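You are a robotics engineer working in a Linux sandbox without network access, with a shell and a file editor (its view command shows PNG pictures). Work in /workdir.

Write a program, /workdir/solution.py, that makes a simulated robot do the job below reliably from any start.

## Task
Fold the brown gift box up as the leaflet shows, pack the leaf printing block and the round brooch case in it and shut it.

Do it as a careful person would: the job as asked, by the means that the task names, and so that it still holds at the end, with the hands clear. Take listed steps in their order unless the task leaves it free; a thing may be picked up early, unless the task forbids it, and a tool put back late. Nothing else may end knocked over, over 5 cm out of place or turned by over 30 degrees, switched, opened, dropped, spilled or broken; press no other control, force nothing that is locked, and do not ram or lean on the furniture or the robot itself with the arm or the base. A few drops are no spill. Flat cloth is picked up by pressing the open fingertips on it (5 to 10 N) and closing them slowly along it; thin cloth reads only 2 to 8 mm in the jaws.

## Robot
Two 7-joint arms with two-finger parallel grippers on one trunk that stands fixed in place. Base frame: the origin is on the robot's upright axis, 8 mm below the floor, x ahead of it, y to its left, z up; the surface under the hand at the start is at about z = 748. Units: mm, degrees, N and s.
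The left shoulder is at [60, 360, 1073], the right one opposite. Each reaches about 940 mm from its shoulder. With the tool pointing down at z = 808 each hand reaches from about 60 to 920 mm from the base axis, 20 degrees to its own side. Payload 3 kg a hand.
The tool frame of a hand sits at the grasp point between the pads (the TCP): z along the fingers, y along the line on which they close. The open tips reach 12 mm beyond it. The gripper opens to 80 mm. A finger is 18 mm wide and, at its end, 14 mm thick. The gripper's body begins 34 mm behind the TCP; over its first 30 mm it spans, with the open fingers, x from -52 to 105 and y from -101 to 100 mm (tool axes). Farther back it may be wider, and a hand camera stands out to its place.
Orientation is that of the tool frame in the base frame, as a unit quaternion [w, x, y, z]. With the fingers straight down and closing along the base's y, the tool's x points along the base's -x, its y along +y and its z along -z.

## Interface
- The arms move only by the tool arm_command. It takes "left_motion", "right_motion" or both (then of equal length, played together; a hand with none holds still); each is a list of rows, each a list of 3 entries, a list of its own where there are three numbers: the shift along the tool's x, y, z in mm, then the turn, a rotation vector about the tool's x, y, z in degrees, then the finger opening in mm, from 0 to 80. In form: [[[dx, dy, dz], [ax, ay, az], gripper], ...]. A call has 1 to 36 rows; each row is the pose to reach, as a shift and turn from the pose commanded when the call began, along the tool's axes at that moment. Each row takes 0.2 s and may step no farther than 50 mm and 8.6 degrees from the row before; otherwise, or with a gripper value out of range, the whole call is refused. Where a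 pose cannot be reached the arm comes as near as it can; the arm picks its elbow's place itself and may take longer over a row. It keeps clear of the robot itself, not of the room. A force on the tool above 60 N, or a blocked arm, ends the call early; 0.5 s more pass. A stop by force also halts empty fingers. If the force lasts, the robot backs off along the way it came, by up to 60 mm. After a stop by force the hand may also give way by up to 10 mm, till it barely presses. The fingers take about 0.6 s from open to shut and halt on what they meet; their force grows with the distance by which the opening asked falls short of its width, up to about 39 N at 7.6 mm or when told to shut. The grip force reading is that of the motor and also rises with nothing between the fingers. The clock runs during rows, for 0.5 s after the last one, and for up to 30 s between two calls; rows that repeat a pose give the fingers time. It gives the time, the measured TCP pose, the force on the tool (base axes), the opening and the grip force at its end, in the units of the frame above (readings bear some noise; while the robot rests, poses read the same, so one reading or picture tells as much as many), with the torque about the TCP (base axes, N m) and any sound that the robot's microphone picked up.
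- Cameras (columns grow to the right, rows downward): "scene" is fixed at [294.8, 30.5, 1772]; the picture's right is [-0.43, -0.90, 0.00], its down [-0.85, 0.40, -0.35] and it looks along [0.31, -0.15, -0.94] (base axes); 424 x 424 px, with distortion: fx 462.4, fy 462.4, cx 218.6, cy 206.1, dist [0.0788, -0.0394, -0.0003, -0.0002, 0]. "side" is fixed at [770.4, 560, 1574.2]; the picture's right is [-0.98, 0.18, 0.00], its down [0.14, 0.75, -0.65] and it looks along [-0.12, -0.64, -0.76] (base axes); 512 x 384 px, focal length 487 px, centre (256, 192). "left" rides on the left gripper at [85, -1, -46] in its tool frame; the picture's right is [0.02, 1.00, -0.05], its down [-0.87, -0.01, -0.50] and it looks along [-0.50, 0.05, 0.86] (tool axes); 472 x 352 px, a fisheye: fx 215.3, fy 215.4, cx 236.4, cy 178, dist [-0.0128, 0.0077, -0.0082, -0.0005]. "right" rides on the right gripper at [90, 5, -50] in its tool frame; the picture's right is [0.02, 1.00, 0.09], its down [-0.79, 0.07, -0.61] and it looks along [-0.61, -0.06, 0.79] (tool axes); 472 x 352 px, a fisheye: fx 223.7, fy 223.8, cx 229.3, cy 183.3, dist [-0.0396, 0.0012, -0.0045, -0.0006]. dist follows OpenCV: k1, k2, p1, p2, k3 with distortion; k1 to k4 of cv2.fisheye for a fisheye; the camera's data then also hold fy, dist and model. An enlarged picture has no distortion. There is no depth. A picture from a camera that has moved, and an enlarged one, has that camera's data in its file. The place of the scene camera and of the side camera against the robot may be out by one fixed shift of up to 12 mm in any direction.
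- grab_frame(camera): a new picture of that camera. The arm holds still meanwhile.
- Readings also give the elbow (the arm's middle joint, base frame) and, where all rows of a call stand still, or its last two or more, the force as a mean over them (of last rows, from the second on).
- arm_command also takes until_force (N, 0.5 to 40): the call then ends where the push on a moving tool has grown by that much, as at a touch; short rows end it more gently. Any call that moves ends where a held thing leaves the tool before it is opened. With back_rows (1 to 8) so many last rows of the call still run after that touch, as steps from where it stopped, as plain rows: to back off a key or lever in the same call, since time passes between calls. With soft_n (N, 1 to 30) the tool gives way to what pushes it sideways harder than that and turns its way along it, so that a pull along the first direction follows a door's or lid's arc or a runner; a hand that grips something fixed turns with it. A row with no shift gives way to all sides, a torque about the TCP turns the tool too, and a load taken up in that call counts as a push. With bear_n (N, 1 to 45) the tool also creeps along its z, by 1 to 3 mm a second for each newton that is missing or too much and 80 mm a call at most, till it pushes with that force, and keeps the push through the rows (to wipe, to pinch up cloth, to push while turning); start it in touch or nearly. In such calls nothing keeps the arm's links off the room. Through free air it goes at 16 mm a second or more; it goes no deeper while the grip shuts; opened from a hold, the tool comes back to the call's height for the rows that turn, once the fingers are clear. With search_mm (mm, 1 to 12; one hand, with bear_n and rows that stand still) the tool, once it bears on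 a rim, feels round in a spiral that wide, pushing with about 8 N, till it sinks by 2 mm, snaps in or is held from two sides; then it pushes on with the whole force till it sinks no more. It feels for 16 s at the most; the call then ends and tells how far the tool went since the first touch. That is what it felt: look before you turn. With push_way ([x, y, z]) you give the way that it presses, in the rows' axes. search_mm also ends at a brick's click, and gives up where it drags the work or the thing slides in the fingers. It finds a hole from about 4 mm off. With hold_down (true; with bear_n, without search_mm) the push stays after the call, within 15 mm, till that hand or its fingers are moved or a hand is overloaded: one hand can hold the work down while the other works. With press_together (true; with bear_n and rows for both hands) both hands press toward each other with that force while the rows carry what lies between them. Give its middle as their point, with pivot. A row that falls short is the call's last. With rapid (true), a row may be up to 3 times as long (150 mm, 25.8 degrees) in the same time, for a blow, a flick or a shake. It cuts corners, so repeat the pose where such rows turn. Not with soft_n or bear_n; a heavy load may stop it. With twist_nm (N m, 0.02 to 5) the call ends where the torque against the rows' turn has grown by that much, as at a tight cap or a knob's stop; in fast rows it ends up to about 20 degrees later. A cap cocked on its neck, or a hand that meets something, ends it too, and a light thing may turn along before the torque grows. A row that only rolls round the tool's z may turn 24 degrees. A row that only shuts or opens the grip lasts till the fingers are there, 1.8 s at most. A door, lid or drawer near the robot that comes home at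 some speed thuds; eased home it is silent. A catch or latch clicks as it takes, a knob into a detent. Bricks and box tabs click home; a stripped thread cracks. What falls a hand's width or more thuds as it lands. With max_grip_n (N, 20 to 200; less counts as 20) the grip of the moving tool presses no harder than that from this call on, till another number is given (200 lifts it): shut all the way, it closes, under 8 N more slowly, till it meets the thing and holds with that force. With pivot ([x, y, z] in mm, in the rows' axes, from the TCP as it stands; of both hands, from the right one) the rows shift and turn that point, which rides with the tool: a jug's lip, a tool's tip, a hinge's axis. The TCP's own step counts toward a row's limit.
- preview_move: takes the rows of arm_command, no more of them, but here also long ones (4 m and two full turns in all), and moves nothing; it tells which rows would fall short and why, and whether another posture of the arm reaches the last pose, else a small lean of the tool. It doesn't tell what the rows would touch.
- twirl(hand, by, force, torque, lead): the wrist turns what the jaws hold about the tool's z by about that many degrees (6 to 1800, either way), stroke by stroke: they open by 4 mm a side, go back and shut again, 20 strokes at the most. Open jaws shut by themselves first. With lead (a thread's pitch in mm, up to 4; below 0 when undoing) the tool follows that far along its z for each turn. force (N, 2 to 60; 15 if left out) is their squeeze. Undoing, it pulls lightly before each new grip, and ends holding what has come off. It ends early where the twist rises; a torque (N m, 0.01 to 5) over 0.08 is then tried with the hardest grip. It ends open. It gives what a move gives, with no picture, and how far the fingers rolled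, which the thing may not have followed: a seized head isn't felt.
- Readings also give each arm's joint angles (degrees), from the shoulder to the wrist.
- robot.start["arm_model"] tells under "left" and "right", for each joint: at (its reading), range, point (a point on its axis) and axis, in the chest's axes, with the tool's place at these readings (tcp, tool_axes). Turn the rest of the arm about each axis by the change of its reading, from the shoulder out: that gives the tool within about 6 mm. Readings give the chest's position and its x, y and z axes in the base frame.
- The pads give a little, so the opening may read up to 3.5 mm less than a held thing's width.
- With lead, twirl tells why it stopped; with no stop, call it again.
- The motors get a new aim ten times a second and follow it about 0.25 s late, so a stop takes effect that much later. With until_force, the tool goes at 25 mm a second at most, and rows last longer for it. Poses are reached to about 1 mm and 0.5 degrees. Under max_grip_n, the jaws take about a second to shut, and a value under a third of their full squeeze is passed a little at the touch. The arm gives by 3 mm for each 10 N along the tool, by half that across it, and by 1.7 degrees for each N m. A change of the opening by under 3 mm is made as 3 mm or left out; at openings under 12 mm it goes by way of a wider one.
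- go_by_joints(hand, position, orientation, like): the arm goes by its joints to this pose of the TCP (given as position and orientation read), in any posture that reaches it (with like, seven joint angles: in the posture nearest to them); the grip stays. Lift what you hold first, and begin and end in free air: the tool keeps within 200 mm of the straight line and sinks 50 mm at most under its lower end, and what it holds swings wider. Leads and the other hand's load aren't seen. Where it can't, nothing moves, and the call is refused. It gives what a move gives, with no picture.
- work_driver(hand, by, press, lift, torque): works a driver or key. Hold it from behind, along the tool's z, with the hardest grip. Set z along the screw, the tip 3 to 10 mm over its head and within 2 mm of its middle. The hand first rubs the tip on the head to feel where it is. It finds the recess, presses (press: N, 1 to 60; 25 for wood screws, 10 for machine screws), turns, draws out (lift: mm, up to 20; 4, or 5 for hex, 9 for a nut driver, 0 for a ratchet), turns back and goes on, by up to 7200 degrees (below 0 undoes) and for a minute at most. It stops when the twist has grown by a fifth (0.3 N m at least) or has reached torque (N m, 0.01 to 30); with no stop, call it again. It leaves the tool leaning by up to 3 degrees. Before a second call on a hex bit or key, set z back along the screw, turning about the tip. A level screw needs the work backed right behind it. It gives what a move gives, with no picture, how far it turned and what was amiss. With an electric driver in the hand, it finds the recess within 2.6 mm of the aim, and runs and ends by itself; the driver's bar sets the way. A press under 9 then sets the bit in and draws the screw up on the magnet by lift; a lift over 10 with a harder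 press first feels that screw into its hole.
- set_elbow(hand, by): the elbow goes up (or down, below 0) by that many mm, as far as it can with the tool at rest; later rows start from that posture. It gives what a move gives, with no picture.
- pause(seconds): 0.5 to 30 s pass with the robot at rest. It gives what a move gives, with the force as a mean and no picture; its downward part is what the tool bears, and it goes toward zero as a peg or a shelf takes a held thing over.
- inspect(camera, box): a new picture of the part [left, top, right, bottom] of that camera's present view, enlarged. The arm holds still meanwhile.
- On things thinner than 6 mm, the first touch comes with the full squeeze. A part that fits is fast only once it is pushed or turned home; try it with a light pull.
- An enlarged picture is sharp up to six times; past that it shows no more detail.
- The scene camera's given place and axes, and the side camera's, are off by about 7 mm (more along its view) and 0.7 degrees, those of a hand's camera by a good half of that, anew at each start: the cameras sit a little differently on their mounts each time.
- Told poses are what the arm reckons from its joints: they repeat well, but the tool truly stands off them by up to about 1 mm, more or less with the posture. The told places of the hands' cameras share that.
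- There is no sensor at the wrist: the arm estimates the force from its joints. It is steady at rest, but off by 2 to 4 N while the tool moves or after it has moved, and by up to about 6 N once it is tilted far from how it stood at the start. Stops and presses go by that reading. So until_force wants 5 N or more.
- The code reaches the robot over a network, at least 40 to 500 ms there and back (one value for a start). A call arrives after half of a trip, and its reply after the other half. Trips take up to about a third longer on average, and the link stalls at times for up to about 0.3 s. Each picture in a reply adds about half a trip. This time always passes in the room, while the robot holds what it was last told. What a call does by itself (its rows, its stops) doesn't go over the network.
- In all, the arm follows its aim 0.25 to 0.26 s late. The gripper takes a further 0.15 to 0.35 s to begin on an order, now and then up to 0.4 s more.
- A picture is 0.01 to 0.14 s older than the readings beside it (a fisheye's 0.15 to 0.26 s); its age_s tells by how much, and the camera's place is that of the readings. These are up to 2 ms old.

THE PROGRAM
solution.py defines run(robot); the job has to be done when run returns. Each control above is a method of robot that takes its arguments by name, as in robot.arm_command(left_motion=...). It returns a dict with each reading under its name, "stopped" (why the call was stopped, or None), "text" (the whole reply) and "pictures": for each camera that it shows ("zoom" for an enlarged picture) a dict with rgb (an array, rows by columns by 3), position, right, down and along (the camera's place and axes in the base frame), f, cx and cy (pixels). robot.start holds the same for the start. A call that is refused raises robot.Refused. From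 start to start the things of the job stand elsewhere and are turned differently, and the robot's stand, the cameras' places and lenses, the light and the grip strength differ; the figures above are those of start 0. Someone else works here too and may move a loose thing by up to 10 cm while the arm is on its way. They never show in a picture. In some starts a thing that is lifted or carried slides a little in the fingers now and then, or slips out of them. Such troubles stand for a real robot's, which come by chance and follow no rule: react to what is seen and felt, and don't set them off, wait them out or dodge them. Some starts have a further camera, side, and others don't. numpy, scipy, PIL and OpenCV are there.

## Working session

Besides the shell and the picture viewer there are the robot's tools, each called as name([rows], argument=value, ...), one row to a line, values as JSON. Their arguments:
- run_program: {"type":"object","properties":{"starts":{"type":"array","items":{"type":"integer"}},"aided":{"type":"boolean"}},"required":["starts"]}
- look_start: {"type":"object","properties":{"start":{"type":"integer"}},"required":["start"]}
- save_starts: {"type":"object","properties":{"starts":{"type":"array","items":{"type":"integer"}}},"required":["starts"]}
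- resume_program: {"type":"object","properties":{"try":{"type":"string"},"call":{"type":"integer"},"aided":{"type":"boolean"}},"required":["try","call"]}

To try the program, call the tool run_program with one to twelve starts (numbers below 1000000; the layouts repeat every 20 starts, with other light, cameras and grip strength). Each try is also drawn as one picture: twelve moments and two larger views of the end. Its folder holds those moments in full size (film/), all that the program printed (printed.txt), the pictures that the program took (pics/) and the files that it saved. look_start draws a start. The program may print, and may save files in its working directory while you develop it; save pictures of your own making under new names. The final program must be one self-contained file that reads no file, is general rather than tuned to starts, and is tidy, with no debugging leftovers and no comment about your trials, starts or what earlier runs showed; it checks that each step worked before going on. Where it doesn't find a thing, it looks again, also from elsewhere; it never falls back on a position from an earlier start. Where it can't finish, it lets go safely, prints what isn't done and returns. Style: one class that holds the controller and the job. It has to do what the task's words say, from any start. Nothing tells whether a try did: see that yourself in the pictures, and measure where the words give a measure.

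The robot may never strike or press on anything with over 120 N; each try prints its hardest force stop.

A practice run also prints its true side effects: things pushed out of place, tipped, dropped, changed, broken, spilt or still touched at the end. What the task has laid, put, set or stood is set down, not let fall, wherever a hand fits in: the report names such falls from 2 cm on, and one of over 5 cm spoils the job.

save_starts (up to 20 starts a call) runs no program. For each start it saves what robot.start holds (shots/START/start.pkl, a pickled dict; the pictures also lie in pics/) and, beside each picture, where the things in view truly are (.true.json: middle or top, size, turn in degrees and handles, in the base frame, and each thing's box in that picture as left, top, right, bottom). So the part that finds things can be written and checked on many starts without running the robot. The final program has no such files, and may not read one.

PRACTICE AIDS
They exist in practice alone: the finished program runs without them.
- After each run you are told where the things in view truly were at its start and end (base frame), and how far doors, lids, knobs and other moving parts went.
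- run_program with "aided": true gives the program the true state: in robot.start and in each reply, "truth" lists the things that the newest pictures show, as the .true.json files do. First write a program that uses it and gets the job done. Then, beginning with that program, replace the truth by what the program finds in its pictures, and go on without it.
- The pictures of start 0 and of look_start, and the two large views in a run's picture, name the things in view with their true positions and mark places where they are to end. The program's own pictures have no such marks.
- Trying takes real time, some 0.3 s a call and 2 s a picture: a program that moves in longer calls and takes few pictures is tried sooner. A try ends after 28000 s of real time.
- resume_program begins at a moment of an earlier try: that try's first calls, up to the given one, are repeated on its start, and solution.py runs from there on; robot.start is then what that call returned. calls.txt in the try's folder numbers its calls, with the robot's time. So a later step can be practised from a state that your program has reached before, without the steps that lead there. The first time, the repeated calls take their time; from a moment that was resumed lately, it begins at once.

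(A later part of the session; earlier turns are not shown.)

```bash
cd /workdir && ls && ls dev dev/src && wc dev/src/*.py && cat dev/src/a_head.py dev/src/b_move.py
```

```text
__pycache__
dev
pics
runs
shots
solution.py
start0
v
dev:
cam.py
dbg.py
e1.py
e10.py
e11.py
e2.py
e3.py
e4.py
e5.py
e6.py
e7.py
e8.py
e9.py
ed.py
fake.py
fk.sh
gd.py
job.py
job_v1.py
kin.py
last.sh
lg.sh
lib.py
m1.py
m2.py
m20.py
m3.py
m4.py
m5.py
m6.py
m8.py
m9.py
mk.sh
mk2.sh
mont.py
off.py
per.py
sim.py
sm.sh
src
src_049
src_054
src_v1
t1.py
t10.py
t11.py
t12.py
t2.py
t20.py
t21.py
t3.py
t4.py
t5.py
t6.py
t7.py
t8.py
t9.py
v1.py
v2.py
v3.py

dev/src:
a_head.py
b_move.py
c_see.py
d_plan.py
e_fold.py
f_pack.py
g_job.py
  190  1246  8103 dev/src/a_head.py
  204  1273 11202 dev/src/b_move.py
  213  1531 13647 dev/src/c_see.py
  191  1341 11365 dev/src/d_plan.py
  331  2141 16764 dev/src/e_fold.py
   95   587  4877 dev/src/f_pack.py
   43   195  2114 dev/src/g_job.py
 1267  8314 68072 total
"""Fold a mailer-style gift box from its flat blank, pack two things in it and shut it.

Places are given in the box frame: its origin lies on the table under the middle of the box's floor,
y points to the front wall, z up. Lengths are in mm, angles in degrees; places on the table's map are x + iy.
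"""
import itertools
import re

import cv2
import numpy as np
from scipy import ndimage
from scipy.optimize import least_squares
from scipy.spatial.transform import Rotation

X, Y, Z = np.eye(3)
DOWN = np.diag([-1., 1., -1.])
HANDS = {'left': 1, 'right': -1}    # the sign of y on each hand's own side
TABLE = 740                         # about how high the table is, till it has been seen and felt
TIP = 12.3                          # from the TCP to the fingertips
BROWN = .10                         # warmth from which a pixel counts as card or wood
SET_TIME = 14                       # seconds that a fold is held, so that the crease takes it
KEPT = .59                          # the share of such a fold that the card keeps
PINCHED = 68                        # the angle at which an end panel is taken between the fingers
SIDES, WINGS = ([(kind, 1), (kind, -1)] for kind in ('side', 'wing'))

# How far a panel's crease is from the middle and how wide the panel is; for walls also the y to lift at and to push at.
ENDS = {'inner': (134, 52), 'flap': (283.7, 41)}
WALLS = {'side': (76.5, 49.5, -10, 30), 'wing': (72, 41.2, -220, -240)}
SHOULDER = {'left': 60 + 360j, 'right': 60 - 360j}
HAND_BALLS = [(0, y, -62, 40) for y in (-70, -25, 25, 70)] + [(80, 0, -62, 34), (0, 0, -125, 52), (0, 0, -195, 62)]

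# For each of the goods: its place in the tray, the hand's roll and opening for it, and how it is told in a picture.
GOODS = {'block': {'place': 5 + 18j, 'roll': 0, 'opening': 61, 'channels': (1, 0, 0), 'likeness': .55},
         'case': {'place': -13 - 42j, 'roll': -90, 'opening': 70, 'channels': (2.5, -1.5, 0), 'likeness': .66}}

# What a stage needs around the box: half the outline of the zone that the hands sweep, a place that must be
# on the table, the left wrist's farthest place and the wrists' places nearest to the right shoulder.
TRAY_STAGE = ((232j, 75 + 225j, 145 + 150j, 166 + 75j, 166 - 60j, 145 - 150j, 125 - 265j, 65 - 335j, -335j),
              -138 - 45j, 60 + 42j, (-100 - 95j, -95 + 90j))
LID_STAGE = ((130j, 110 + 125j, 120, 125 - 140j, 156 - 200j, 156 - 290j, 110 - 400j, 110 - 520j, -520j),
             -125 - 230j, -85j, (-89 - 285j,))


def vec(*parts):
    return np.array(parts, float)


def sin(angle):
    return np.sin(np.radians(angle))


def cos(angle):
    return np.cos(np.radians(angle))


def heading(way):
    return np.degrees(np.arctan2(way[1], way[0]))


def wrap(angle):
    return (angle + 180) % 360 - 180


def unit(v):
    return v / (np.linalg.norm(v, axis=-1, keepdims=True) + 1e-9)


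def rot(axis, angle=1.):
    return Rotation.from_rotvec(np.asarray(axis, float) * angle, degrees=True).as_matrix()


def turn_between(first, second):
    return Rotation.from_matrix(first.T @ second).as_rotvec(degrees=True)


def tool(yaw=0., lean_x=0., lean_y=0.):
    """Fingers down, rolled by yaw, with the wrist leaning toward +x and +y."""
    return rot(Y, lean_x) @ rot(X, -lean_y) @ rot(Z, yaw) @ DOWN


def placed(pose, points):
    """Box-frame points in the base frame, for a box at pose = (x, y, z, yaw)."""
    return np.asarray(points, float) @ rot(Z, pose[3]).T + pose[:3]


def flat(points):
    return points[..., 0] + 1j * points[..., 1]


def lifted(place, z):
    return vec(place.real, place.imag, z)


def outside(places, half_length, half_width):
    """About how far places are outside a rectangle round the origin."""
    return np.maximum(abs(places.real) - half_length, abs(places.imag) - half_width)


def blank_panels():
    """The blank's pattern: for each panel its parent, a point on its crease, the crease's axis and its outline."""
    def whole(*half):
        return list(half) + [(-x, y) for x, y in half[::-1]]

    def mirrored(sx, sy, *points):
        return [(sx * x, sy * y) for x, y in points]

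    panels = {
        'floor': (None, (0, 0), X, whole((76.5, -81.5), (76.5, 81.5))),
        'front': ('floor', (0, 81.5), X, whole((78, 81.5), (78, 130.5))),
        'top': ('front', (0, 130.5), X, whole((74, 130.5), (74, 137.5))),
        'inner': ('top', (0, 137.5), X, whole((74, 137.5), (71.3, 186))),
        'back': ('floor', (0, -81.5), -X, whole((75.5, -81.5), (75.5, -130.5))),
        'lid': ('back', (0, -130.5), -X, whole((73, -130.5), (73, -283.7))),
        'flap': ('lid', (0, -283.7), -X, whole((67.5, -283.7), (55.8, -324.2))),
    }
    for s in (1, -1):
        panels['tab', s] = ('inner', (0, 186), X, mirrored(s, 1, (24, 186), (59, 186), (58, 188.8), (25, 188.8)))
        panels['side', s] = ('floor', (s * 76.5, 0), -s * Y,
                             mirrored(s, 1, (76.5, -78.3), (126, -78.3), (126, 78.3), (76.5, 78.3)))
        panels['wing', s] = ('lid', (s * 72, 0), -s * Y, mirrored(
            s, -1, (113.2, 181.5), (113.2, 261.2), (72, 277.4), (72, 134.5), (85, 140.3), (97, 152.7)))
        for e, end in ((1, 139.5), (-1, 134.4)):
            panels['ear', s, e] = (('side', s), (0, e * 78.3), e * X, mirrored(
                s, e, (79, 78.3), (124.2, 78.3), (124.2, end - 21), (114.3, end), (79, end)))
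    return panels


PANELS = blank_panels()


def shape(folds):
    """Each panel's corners (at mid thickness) and normal in the box frame, with the creases bent as in folds."""
    frames = {None: (np.eye(3), vec(0, 0, 1.5))}
    panels = {}
    for name, (parent, crease, axis, outline) in PANELS.items():
        turn, shift = frames[parent]
        if folds.get(name):
            bent = turn @ rot(axis, folds[name])
            turn, shift = bent, shift + (turn - bent) @ vec(*crease, 0)
        frames[name] = turn, shift
        panels[name] = np.array(outline) @ turn[:, :2].T + shift, turn[:, 2]
    return panels


def good_face(name):
    """How bright the top of one of the goods is, in cells of 2 mm, and how much each cell counts."""
    x, y = np.mgrid[-52:53:2, -52:53:2]
    if name == 'block':
        leaf = (abs(x + 1) < 27) & (abs(y) < np.minimum(2.5 + (x + 28) / 4, 12.5))
        layers = ((abs(x) < 38.5) & (abs(y) < 23.5)) - 1.1 * leaf, (abs(x) < 44) & (abs(y) < 29)
    else:
        radius = np.hypot(x, y)
        layers = (radius > 27) + .5 * (abs(radius - 14) < 2.5), radius < 33
    return cv2.GaussianBlur(np.dstack(layers).astype('f4'), (0, 0), 1.3)


def steady_pushes():
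    """Arcs along which the flat blank follows two fingertips that push on one of its edges.

    Each is (the place on the edge, the way into the card, the opening, the blank's shifts, its turns).
    """
    middle, gyration = -62j, 150
    edges = [(-324.2j, 1j, 70), (188.8j, -1j, 70)]
    edges += [(s * x + 1j * y, -s, opening) for s in (1, -1) for x, y, opening in ((125, -55, 80), (125, 55, 80), (113.2, -221, 40))]
    for (place, way, opening), slant, offset in itertools.product(edges, (-.25, 0, .25), (-.33, .001, .33)):
        force = way * np.exp(1j * slant)
        bend = (np.conj(place + 1j * way * offset * opening - middle) * force).imag / gyration ** 2
        for length in (12, 25, 45, 70, 100, 140, 190):
            turns = np.exp(1j * bend * np.linspace(0, length, 4))
            yield place, way, opening, middle * (1 - turns) + force * (turns - 1) / (1j * bend), turns


class OutOfReach(RuntimeError):
    pass


class GiftBoxJob:
    def __init__(self, robot):
        self.robot = robot
        self.reading = robot.start
        self.aim = {hand: (*self.measured(hand), min(80., robot.start[hand + '_width'])) for hand in HANDS}
        self.lens = {hand: self.study_lens(hand) for hand in HANDS}
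        self.mount_error = {hand: np.zeros(6) for hand in HANDS}
        self.white = {}
        self.box = vec(0, 0, TABLE, 0)  # x, y, table height, yaw
        self.folds = {}
        self.clicks = 0
        self.elbows = dict.fromkeys(HANDS, 0)
        self.pinning = set()            # the hands that hold the card down

    # ---------------------------------------------------------------- moving

    def measured(self, hand):
        w, x, y, z = self.reading[hand + '_orientation']
        return vec(*self.reading[hand + '_position']), Rotation.from_quat([x, y, z, w]).as_matrix()

    def force(self, hand):
        """The force on a hand in the box's axes."""
        return vec(*self.reading[hand + '_wrist_force']) @ rot(Z, self.box[3])

    def spot(self, hand, part=(0, 0, TIP)):
        """Where a point of the hand is in the box frame."""
        position, turn = self.measured(hand)
        return (position + turn @ part - self.box[:3]) @ rot(Z, self.box[3])

    def key(self, place, turn, opening, part=(0, 0, TIP)):
        """The hand pose that puts the tool-frame point `part` on a place in the box frame."""
        return placed(self.box, vec(*place) - turn @ part), rot(Z, self.box[3]) @ turn, opening

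    def take(self, reply):
        self.reading = reply
        self.clicks += sum(line.count('click') for line in reply['text'].splitlines() if 'heard' in line)

    def wait(self, seconds):
        self.take(self.robot.pause(seconds=seconds))

    def rows(self, hand, keys, step=30., swing=6.):
        """Poses from the present aim through the keys, at most step mm and swing degrees apart."""
        position, turn, _ = self.aim[hand]
        rows = []
        for goal, goal_turn, opening in keys:
            change = turn_between(turn, goal_turn)
            count = int(np.ceil(max(1, np.linalg.norm(goal - position) / step, np.linalg.norm(change) / swing)))
            rows += [(position + (goal - position) * t, turn @ rot(change, t), opening)
                     for t in np.arange(1, count + 1) / count]
            position, turn = goal, goal_turn
        return rows

    def play(self, paths, may_stop=False, **options):
        """Run rows for one hand or both. Returns why they stopped early, if that was allowed."""
        jolts = 0
        for _ in range(12):
            if not any(paths.values()):
                return None
            motions = {}
            for hand, rows in paths.items():
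                position, turn, _ = self.aim[hand]
                motions[hand + '_motion'] = [
                    [((p - position) @ turn).round(3).tolist(), turn_between(turn, r).round(3).tolist(), float(opening)]
                    for p, r, opening in rows[:36]]
            self.take(self.robot.arm_command(**motions, **options))
            self.aim.update({hand: rows[:36][-1] for hand, rows in paths.items()})
            stopped, wanted = self.reading['stopped'], dict(self.aim)
            short = re.search(r'(left|right) hand out of reach.*?row (\d+).*short by ([\d.]+) mm', self.reading['text'])
            if stopped:
                self.aim = {hand: (*self.measured(hand), wanted[hand][2]) for hand in HANDS}
                if may_stop:
                    return stopped
                jolts += 'held thing left' not in stopped
                if jolts > 2:
                    raise RuntimeError(stopped)
                # A jolt, or card that slides between the fingers, stops both arms: take up their aims again and go on.
                row = re.search(r'row (\d+)', stopped)
                done = int(row.group(1)) - 1 if row else min(36, *map(len, paths.values())) - 1
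            elif short:
                self.aim.update({hand: (*self.measured(hand), wanted[hand][2]) for hand in paths})
                if float(short.group(3)) > 12:
                    raise OutOfReach(short.group(0))
                done = int(short.group(2))
            else:
                paths = {hand: rows[36:] for hand, rows in paths.items()}
                continue
            length = len(next(iter(paths.values())))
            paths = {hand: paths.get(hand, [wanted[hand]] * length)[done:] for hand in (HANDS if stopped else paths)}
            paths = {hand: self.rows(hand, rows[:1], 7, 8) + rows[1:] for hand, rows in paths.items()}
            length = max(map(len, paths.values()))
            paths = {hand: rows[:1] * (length - len(rows)) + rows for hand, rows in paths.items()}
        raise OutOfReach('an arm does not get on')

    def move(self, hand, keys, step=30., swing=6., **options):
        return self.play({hand: self.rows(hand, keys, step, swing)}, **options)

    def touch(self, hand, key, force=6):
        """Go slowly toward a pose till the hand meets something; tells whether it did."""
        return bool(self.move(hand, [key], 4, may_stop=True, until_force=force))

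    def shifted(self, hand, shift):
        """The present aim, moved along the box's axes."""
        position, turn, opening = self.aim[hand]
        return position + rot(Z, self.box[3]) @ shift, turn, opening

    def grip(self, hand, opening, **options):
        self.move(hand, [(*self.aim[hand][:2], opening)] * 3, **options)

    @staticmethod
    def easy_roll(hand, position):
        """The roll at which the wrist's last joint is in the middle of its range."""
        return np.angle(flat(position) - SHOULDER[hand], True) - 45 * HANDS[hand]

    def eased(self, hand, key):
        """A pose, leant about its TCP as far as it takes to keep the wrist from crowding the shoulder."""
        position, turn, opening = key
        wrist = position - 210 * turn[:, 2]
        out = flat(wrist) - SHOULDER[hand]
        lack = 72 + np.sqrt(max(0, 200 ** 2 - (wrist[2] - self.box[2] - 337) ** 2)) - abs(out)
        return position, rot(unit(vec(-out.imag, out.real, 0)), np.degrees(max(lack, 0) / 200)) @ turn, opening

    def route(self, hand, key, height=110.):
        """Rows that rise, cross over and come down on a pose, rolling the way that the wrist allows."""
        def raised(pose):
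            position, turn, _ = pose
            lean = unit(np.cross(-Z, turn[:, 2])) * np.degrees(np.arccos(min(1, -turn[2, 2])))
            middle = self.easy_roll(hand, position)
            roll = middle + wrap(heading((rot(lean).T @ turn @ DOWN)[:, 0]) - middle)
            rise = max(0, self.box[2] + height - position[2])
            return vec(*position + rise * vec(*-turn[:2, 2], 1), *lean, roll)

        start, goal = raised(self.aim[hand]), raised(key)
        count = int(np.ceil(max(1, np.linalg.norm((goal - start)[:3]) / 36, np.linalg.norm((goal - start)[3:]) / 8)))
        keys = [(start[:3], *self.aim[hand][1:])]
        for t in np.arange(1, count + 1) / count:
            # Changing height at the high end keeps the hand under the other arm's wrist.
            early = t * (1 - t) * np.clip((start[2] - goal[2]) / 100, -.8, .8)
            at = start + (goal - start) * (t + early * vec(-1, -1, 1, 1, 1, 1, 0))
            keys.append((at[:3], rot(at[3:6]) @ tool(at[6]), key[2]))
        keys += [(key[0] + (goal[:3] - key[0]) * share, *key[1:]) for share in (.6, .35, .18, .06, 0)]
        rows = self.rows(hand, keys, 45, 8.5)
        return self.rows(hand, [self.eased(hand, row) for row in rows], 46, 8.55)

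    def travel(self, hand, key, height=110.):
        if hand in self.pinning:
            self.pinning.remove(hand)
            self.move(hand, [self.shifted(hand, 22 * Z)], 6)
            position, turn, opening = self.aim[hand]
            self.move(hand, [(position - 70 * turn[:, 2], turn, opening)])
        try:
            self.play({hand: self.route(hand, key, height)})
        except OutOfReach:
            self.take_posture(hand, self.parked(hand), 0)
            self.swing_elbow(hand, self.elbows[hand])
            self.play({hand: self.route(hand, key, height)})

    def arm_chain(self, hand, joints):
        """For these joint angles, a point on each joint's axis followed by the TCP, and the tool's orientation."""
        model = self.robot.start['arm_model'][hand]
        turn, shift, points = np.eye(3), vec(*self.robot.start['chest position']), []
        for point, axis, change in zip(model['point'], model['axis'], np.subtract(joints, model['at'])):
            points.append(turn @ point + shift)
            turn = turn @ rot(axis, change)
            shift = points[-1] - turn @ point
        return points + [turn @ model['tcp'] + shift], turn @ np.transpose(model['tool_axes'])

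    def elbow_swing(self, hand, joints):
        """By how many degrees these joint angles swing the elbow outward from straight up."""
        points, _ = self.arm_chain(hand, joints)
        along, upper = unit(points[5] - points[0]), points[3] - points[0]
        aside = unit(np.cross(Z, along))
        return HANDS[hand] * heading((upper @ np.cross(along, aside), upper @ aside))

    def take_posture(self, hand, key, swing):
        """Go by the joints to a pose, with the elbow swung outward by that angle."""
        def misses(joints):
            points, reached = self.arm_chain(hand, joints)
            return np.r_[points[7] - position, 3 * turn_between(reached, turn),
                         self.elbow_swing(hand, joints) - swing, (joints - near) / 50]

        position, turn, _ = key
        near = vec(*self.reading[hand + '_joint angles'])
        if swing == 0:
            out = flat(position - 210 * turn[:, 2]) - SHOULDER[hand]
            roll = wrap(heading(-turn[:, 0]) - self.easy_roll(hand, position))
            near = vec(-HANDS[hand] * np.angle(out, True), (abs(out) - 500) / 5.5, 0, 130, 0, 50, HANDS[hand] * roll - 45)
        elif abs(near[1]) < 8:
            # With the upper arm upright, the shoulder could turn either way: this way leaves its joints more room.
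            near[:3] = near[0] + near[2] - 90, 14, 90
        self.take(self.robot.go_by_joints(hand=hand, position=position.tolist(), like=least_squares(misses, near).x.tolist(),
                                          orientation=np.roll(Rotation.from_matrix(turn).as_quat(), 1).tolist()))
        if self.reading['stopped']:
            self.aim = {each: (*self.measured(each), self.aim[each][2]) for each in HANDS}
            raise RuntimeError(self.reading['stopped'])
        self.aim[hand] = position, turn, self.aim[hand][2]

    def swing_elbow(self, hand, wanted=0):
        """Bring the elbow, which drifts as the hand moves about, to an angle. Swung out, the forearms clear each other."""
        joints = self.reading[hand + '_joint angles']
        now, twisted = self.elbow_swing(hand, joints), wanted == 0 and abs(joints[2]) > 60
        for swing in np.linspace(wanted, now, int(max(abs(wanted - now) / 15 + .75, twisted)), endpoint=False)[::-1]:
            self.take_posture(hand, self.aim[hand], swing)

    def travel_both(self, keys, height=110.):
        paths = {hand: self.route(hand, key, height) for hand, key in keys.items()}
        length = max(map(len, paths.values()))
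        self.play({hand: rows + rows[-1:] * (length - len(rows)) for hand, rows in paths.items()})

    def parked(self, hand):
        return self.lookout(hand, (30, 400 * HANDS[hand], 340), -90 * HANDS[hand], 0, 530)

    def park(self, hand, swing=0):
        """Take a hand aside, and set the swing of the elbow for the work to come."""
        self.travel(hand, self.parked(hand))
        self.elbows[hand] = swing
        self.swing_elbow(hand)
        self.swing_elbow(hand, swing)
```

```bash
cd /workdir && cat dev/src/c_see.py
```

```text
    # ---------------------------------------------------------------- seeing

    def study_lens(self, hand):
        """Each pixel's ray in the camera's axes, and which pixels look past the hand itself."""
        camera = self.robot.start['pictures'][hand]
        position, turn = self.measured(hand)
        rows, columns = np.indices(camera['rgb'].shape[:2])
        plane = np.dstack([(columns - camera['cx']) / camera['f'], (rows - camera['cy']) / camera['fy']])
        angles = np.linspace(0, 1.3, 400)
        angle = np.interp(np.linalg.norm(plane, axis=2), self.distorted(camera, angles), angles)[..., None]
        rays = np.dstack([unit(plane) * np.sin(angle), np.cos(angle)])
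        way = rays @ np.array([camera['right'], camera['down'], camera['along']]) @ turn
        mount = (camera['position'] - position) @ turn
        clear = (way[..., 0] * (TIP - mount[2]) > way[..., 2] * (15 - mount[0])) & (np.linalg.norm(plane, axis=2) < 1)
        return {'rays': rays.astype('f4'), 'clear': ndimage.binary_erosion(clear, iterations=3), 'mount': mount}

    @staticmethod
    def distorted(camera, angle):
        return angle * np.polyval([*camera['dist'][::-1], 1], np.minimum(angle, 1.3) ** 2)

    def lookout(self, hand, place, roll=0., lean=15., stretch=335):
        """The hand pose that holds its camera at a place in the box frame, or as near it as is easy for the arm."""
        position, turn, opening = self.key(place, rot(Z, roll) @ tool(0, lean), 80, self.lens[hand]['mount'])
        for shoulder, reach in ((SHOULDER[hand].conjugate(), (335, None)), (SHOULDER[hand], (stretch, 755))):
            out = flat(position - 210 * turn[:, 2]) - shoulder
            position = position + lifted(out * (np.clip(abs(out), *reach) / abs(out) - 1), 0)
        return position, turn, opening

    def photograph(self, hand):
        self.wait(.5)
        return self.develop(hand, self.robot.grab_frame(camera=hand)['pictures'][hand])

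    def develop(self, hand, picture):
        """Add to a picture how much warmer than the grey table each pixel is, leaving out both hands."""
        rgb = cv2.GaussianBlur(picture['rgb'].astype('f4'), (0, 0), .7) + 1
        clear = self.lens[hand]['clear'].copy()
        position, turn, _ = self.aim['left' if hand == 'right' else 'right']
        for *part, radius in HAND_BALLS:
            centre = np.array([picture['right'], picture['down'], picture['along']]) @ (position + turn @ part - picture['position'])
            clear &= self.lens[hand]['rays'] @ centre < np.sqrt(abs(centre @ centre - radius ** 2))
        if hand not in self.white:
            lit = rgb[clear & (rgb[..., 2] > np.percentile(rgb[..., 2][clear], 60))]
            self.white[hand] = np.median(lit / lit[:, 1:2], axis=0)
        rgb /= self.white[hand]
        warmth = (rgb[..., 0] - rgb[..., 2]) / (rgb[..., 0] + rgb[..., 2] + 10)
        return dict(picture, hand=hand, colour=np.where(clear[..., None], rgb, np.nan), warmth=np.where(clear, warmth, np.nan))

    def camera_pose(self, view, error=None):
        error = self.mount_error[view['hand']] if error is None else error
        axes = np.array([view['right'], view['down'], view['along']]).T
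        return view['position'] + axes @ error[:3], axes @ rot(error[3:])

    def sample(self, view, layer, points):
        """What a layer of the picture shows at a grid of base-frame points; NaN where it cannot see them."""
        eye, axes = self.camera_pose(view)
        way = (points - eye) @ axes
        angle = np.arctan2(np.hypot(way[..., 0], way[..., 1]), way[..., 2])
        pixels = unit(way[..., :2]) * self.distorted(view, angle)[..., None] * (view['f'], view['fy']) + (view['cx'], view['cy'])
        return cv2.remap(view[layer], pixels.astype('f4'), None, cv2.INTER_LINEAR, borderValue=(np.nan,) * 3)

    def table_grid(self, cell, height=0.):
        x, y = np.meshgrid(np.arange(100, 1100, cell), np.arange(-900, 600, cell), indexing='ij')
        return np.dstack([x, y, np.full(x.shape, self.box[2] + height)])

    @staticmethod
    def silhouette(eye, folds):
        """The panels as a camera at eye (box frame) sees them against the table: (corners, their shadows)."""
        for corners, normal in shape(folds).values():
            corners = np.vstack([corners, corners + 1.5 * normal * np.sign((eye - corners[0]) @ normal)])
            shadows = (eye + (corners - eye) * eye[2] / np.maximum(eye[2] - corners[:, 2:], 20))[:, :2]
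            hull = cv2.convexHull(shadows.astype('f4'), returnPoints=False)[:, 0]
            yield corners[hull], shadows[hull]

    def search_box(self, view):
        """Find the box anywhere in a picture by sliding and turning its silhouette over the table."""
        grid = self.table_grid(6)
        brown = np.nan_to_num(np.clip((self.sample(view, 'warmth', grid) - BROWN) * 20, -1, 1))
        brown = np.pad(brown, 60)
        pattern = np.zeros((121, 121), 'f4')
        for _, shadows in self.silhouette(vec(0, -70, view['position'][2] - self.box[2]), self.folds):
            cv2.fillConvexPoly(pattern, np.round(shadows[:, ::-1] / 6 + 60).astype('i4'), 1)
        pattern = 3 * pattern - 2 * cv2.dilate(pattern, np.ones((7, 7)))
        best = -np.inf
        for yaw in range(-180, 180, 3):
            turned = cv2.warpAffine(pattern, cv2.getRotationMatrix2D((60, 60), yaw, 1), (121, 121))
            _, score, _, (column, row) = cv2.minMaxLoc(cv2.matchTemplate(brown, turned, cv2.TM_CCORR))
            if score > best:
                best, self.box = score, vec(*grid[row, column], yaw)

    def guess_folds(self, view, creases):
        """Set each named crease to the angle at which the silhouette best covers the brown in the picture."""
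        x, y = np.mgrid[-250:250, -450:300]
        warmth = self.sample(view, 'warmth', placed(self.box, np.dstack([x, y, 0 * x])))
        brown = np.nan_to_num(np.clip((warmth - BROWN) * 20, -1, 1))
        eye = (self.camera_pose(view)[0] - self.box[:3]) @ rot(Z, self.box[3])

        def cover(name, angle):
            covered = np.zeros(x.shape, 'u1')
            for _, shadows in self.silhouette(eye, {**self.folds, name: angle}):
                cv2.fillConvexPoly(covered, np.round(shadows[:, ::-1] + (450, 250)).astype('i4'), 1)
            return (brown * covered).sum() - 2 * abs(angle - self.folds.get(name, 0))

        for crease in creases:
            self.folds = {**self.folds, crease: max(range(0, 121, 5), key=lambda angle: cover(crease, angle))}

    def match_edges(self, view, reach):
        """Pair points of the expected silhouette with card-to-table edges within reach of them."""
        eye, axes = self.camera_pose(view)
        local_eye = (eye - self.box[:3]) @ rot(Z, self.box[3])
        covered = np.zeros((1400, 1400), 'u1')
        names, points, ways, shadows_at, normals = [], [], [], [], []
        for index, (corners, shadows) in enumerate(self.silhouette(local_eye, self.folds)):
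            cv2.fillConvexPoly(covered, np.round((shadows[:, ::-1] + 700) * 16).astype('i4'), 1, shift=4)
            for k in range(len(corners)):
                run = shadows[k] - shadows[k - 1]
                length = np.linalg.norm(run)
                for t in np.linspace(3, length - 3, int(length / 4)) / length if length > 9 else ():
                    names.append(index)
                    points.append(corners[k - 1] + t * (corners[k] - corners[k - 1]))
                    ways.append(corners[k] - corners[k - 1])
                    shadows_at.append(shadows[k - 1] + t * run)
                    normals.append(vec(run[1], -run[0]) / length)
        names, points, ways, shadows_at, normals = map(np.array, (names, points, ways, shadows_at, normals))
        outer = np.ones(len(names), bool)
        for distance in (2, 4, 7):
            outer &= covered[tuple(np.clip(np.round(shadows_at + distance * normals + 700), 0, 1399).astype(int).T)] == 0
        names, points, ways, shadows_at, normals = (a[outer] for a in (names, points, ways, shadows_at, normals))
        offsets = np.arange(-reach - 4, reach + 4.1, .5)
        lines = shadows_at[:, None] + offsets[:, None] * normals[:, None]
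        lines = placed(self.box, np.dstack([lines, np.zeros(lines.shape[:2])]))
        profile = self.sample(view, 'warmth', lines)
        seen = ~np.isnan(profile).any(axis=1)
        profile = np.nan_to_num(profile)
        fall = -ndimage.gaussian_filter1d(profile, 2, axis=1, order=1, mode='nearest')
        each, peak = np.arange(len(fall)), fall[:, 8:-8].argmax(axis=1) + 8
        before, at, after = (fall[each, peak + k] for k in (-1, 0, 1))
        inside, outside = profile[each, peak - 8], profile[each, peak + 8]
        found = seen & (at >= np.maximum(before, after)) & (inside - outside > .06) & (inside > BROWN) & (outside < BROWN)
        nudge = .5 * (after - before) / np.maximum(2 * at - before - after, 1e-9)
        edges = lines[each, peak] + nudge[:, None] * (lines[each, peak + 1] - lines[each, peak])
        return {'view': view, 'panel': names[found], 'point': points[found], 'way': ways[found],
                'ray': unit(edges[found] - eye) @ axes, 'expected': names[seen]}

    def fit(self, views, creases=(), reaches=(10, 4), calibrate=False, height_known=True):
        """Refine the box's pose, the named creases and, if asked, the cameras' mounts.

        Returns for each panel in sight the share of its silhouette that the pictures bear out.
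        """
        hands = sorted({view['hand'] for view in views}) if calibrate else []
        prior = np.r_[self.box, [self.folds.get(name, 0) for name in creases], np.zeros(6 * len(hands))]
        spread = np.r_[20, 20, .05 if height_known else 20, 10, [20] * len(creases), ([3] * 3 + [.3] * 3) * len(hands)]

        def unpack(guess):
            errors = dict(zip(hands, guess[4 + len(creases):].reshape(-1, 6)))
            return guess[:4], {**self.folds, **dict(zip(creases, guess[4:]))}, {**self.mount_error, **errors}

        def frames(folds):
            return np.array([np.c_[[c[1] - c[0], c[2] - c[0], normal, c[0]], (0, 0, 0, 1)] for c, normal in shape(folds).values()])

        def misses(guess):
            box, folds, errors = unpack(guess)
            bend = unbend @ frames(folds)
            result = []
            for match in matches:
                eye, axes = self.camera_pose(match['view'], errors[match['view']['hand']])
                own = bend[match['panel']]
                ends = [placed(box, np.einsum('ni,nij->nj', p, own[:, :3, :3]) + own[:, 3, :3]) - eye
                        for p in (match['point'], match['point'] + match['way'])]
                result.append(match['view']['f'] * (unit(np.cross(*ends)) @ axes * match['ray']).sum(axis=1))
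            return np.concatenate(result)

        def softened(guess):
            miss = misses(guess)
            return np.r_[miss / np.hypot(1, miss * 6 / reach) ** .75, (guess - prior) / spread]

        guess = np.concatenate([prior[:4 + len(creases)], *(self.mount_error[hand] for hand in hands)])
        for reach in reaches:
            matches = [self.match_edges(view, reach) for view in views]
            unbend = np.linalg.inv(frames(self.folds))
            guess = least_squares(softened, guess, x_scale=spread, max_nfev=25, ftol=1e-5).x
            self.box, self.folds, self.mount_error = unpack(guess)
        agreeing = np.concatenate([match['panel'] for match in matches])[np.abs(misses(guess)) < 1.3]
        expected = np.concatenate([match['expected'] for match in matches])
        shares = {name: np.sum(agreeing == index) / np.sum(expected == index)
                  for index, name in enumerate(PANELS) if np.sum(expected == index) > 5}
        return {**shares, 'all': len(agreeing) / max(len(expected), 60)}

    def find_good(self, view, name):
        """Where a picture shows the face of one of the goods: its place and heading in the box frame, or None."""
        face, middle = good_face(name), flat((view['position'] - self.box[:3]) @ rot(Z, self.box[3]))
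        for span, step in ((340, 20), (70, 3)):
            x, y = np.mgrid[-span:span:2, -span:span:2]
            grid = placed(self.box, lifted(middle, 28) + np.dstack([x, y, 0 * x]))
            warmth = self.sample(view, 'warmth', grid)
            light = np.log(self.sample(view, 'colour', grid) / 100) @ GOODS[name]['channels']
            light = cv2.GaussianBlur(np.nan_to_num(light).astype('f4'), (0, 0), .9)
            hue = cv2.blur(np.nan_to_num(warmth), (15, 15))
            possible = hue > BROWN if name == 'block' else hue < BROWN / 2
            possible &= cv2.blur(np.isnan(warmth).astype('f4'), (27, 27)) < .03
            possible &= (self.inset(flat(grid)) > 0) & (abs(flat(grid) - SHOULDER['left']) < 850)
            matches = []
            for angle in range(0, 360, step if name == 'block' else 360):
                pattern, weight = cv2.split(cv2.warpAffine(face, cv2.getRotationMatrix2D((26, 26), angle, 1), (53, 53)))
                weight /= weight.sum()
                pattern -= (pattern * weight).sum()
                spread = abs(cv2.filter2D(light ** 2, -1, weight) - cv2.filter2D(light, -1, weight) ** 2) + .002
                likeness = cv2.filter2D(light, -1, pattern * weight) / np.sqrt((pattern ** 2 * weight).sum() * spread)
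                _, score, _, (column, row) = cv2.minMaxLoc(likeness * possible)
                matches.append((score, row, column, angle))
            score, row, column, angle = max(matches)
            middle += x[row, column] + 1j * y[row, column]
        return (middle, angle) if score > GOODS[name]['likeness'] else None
```

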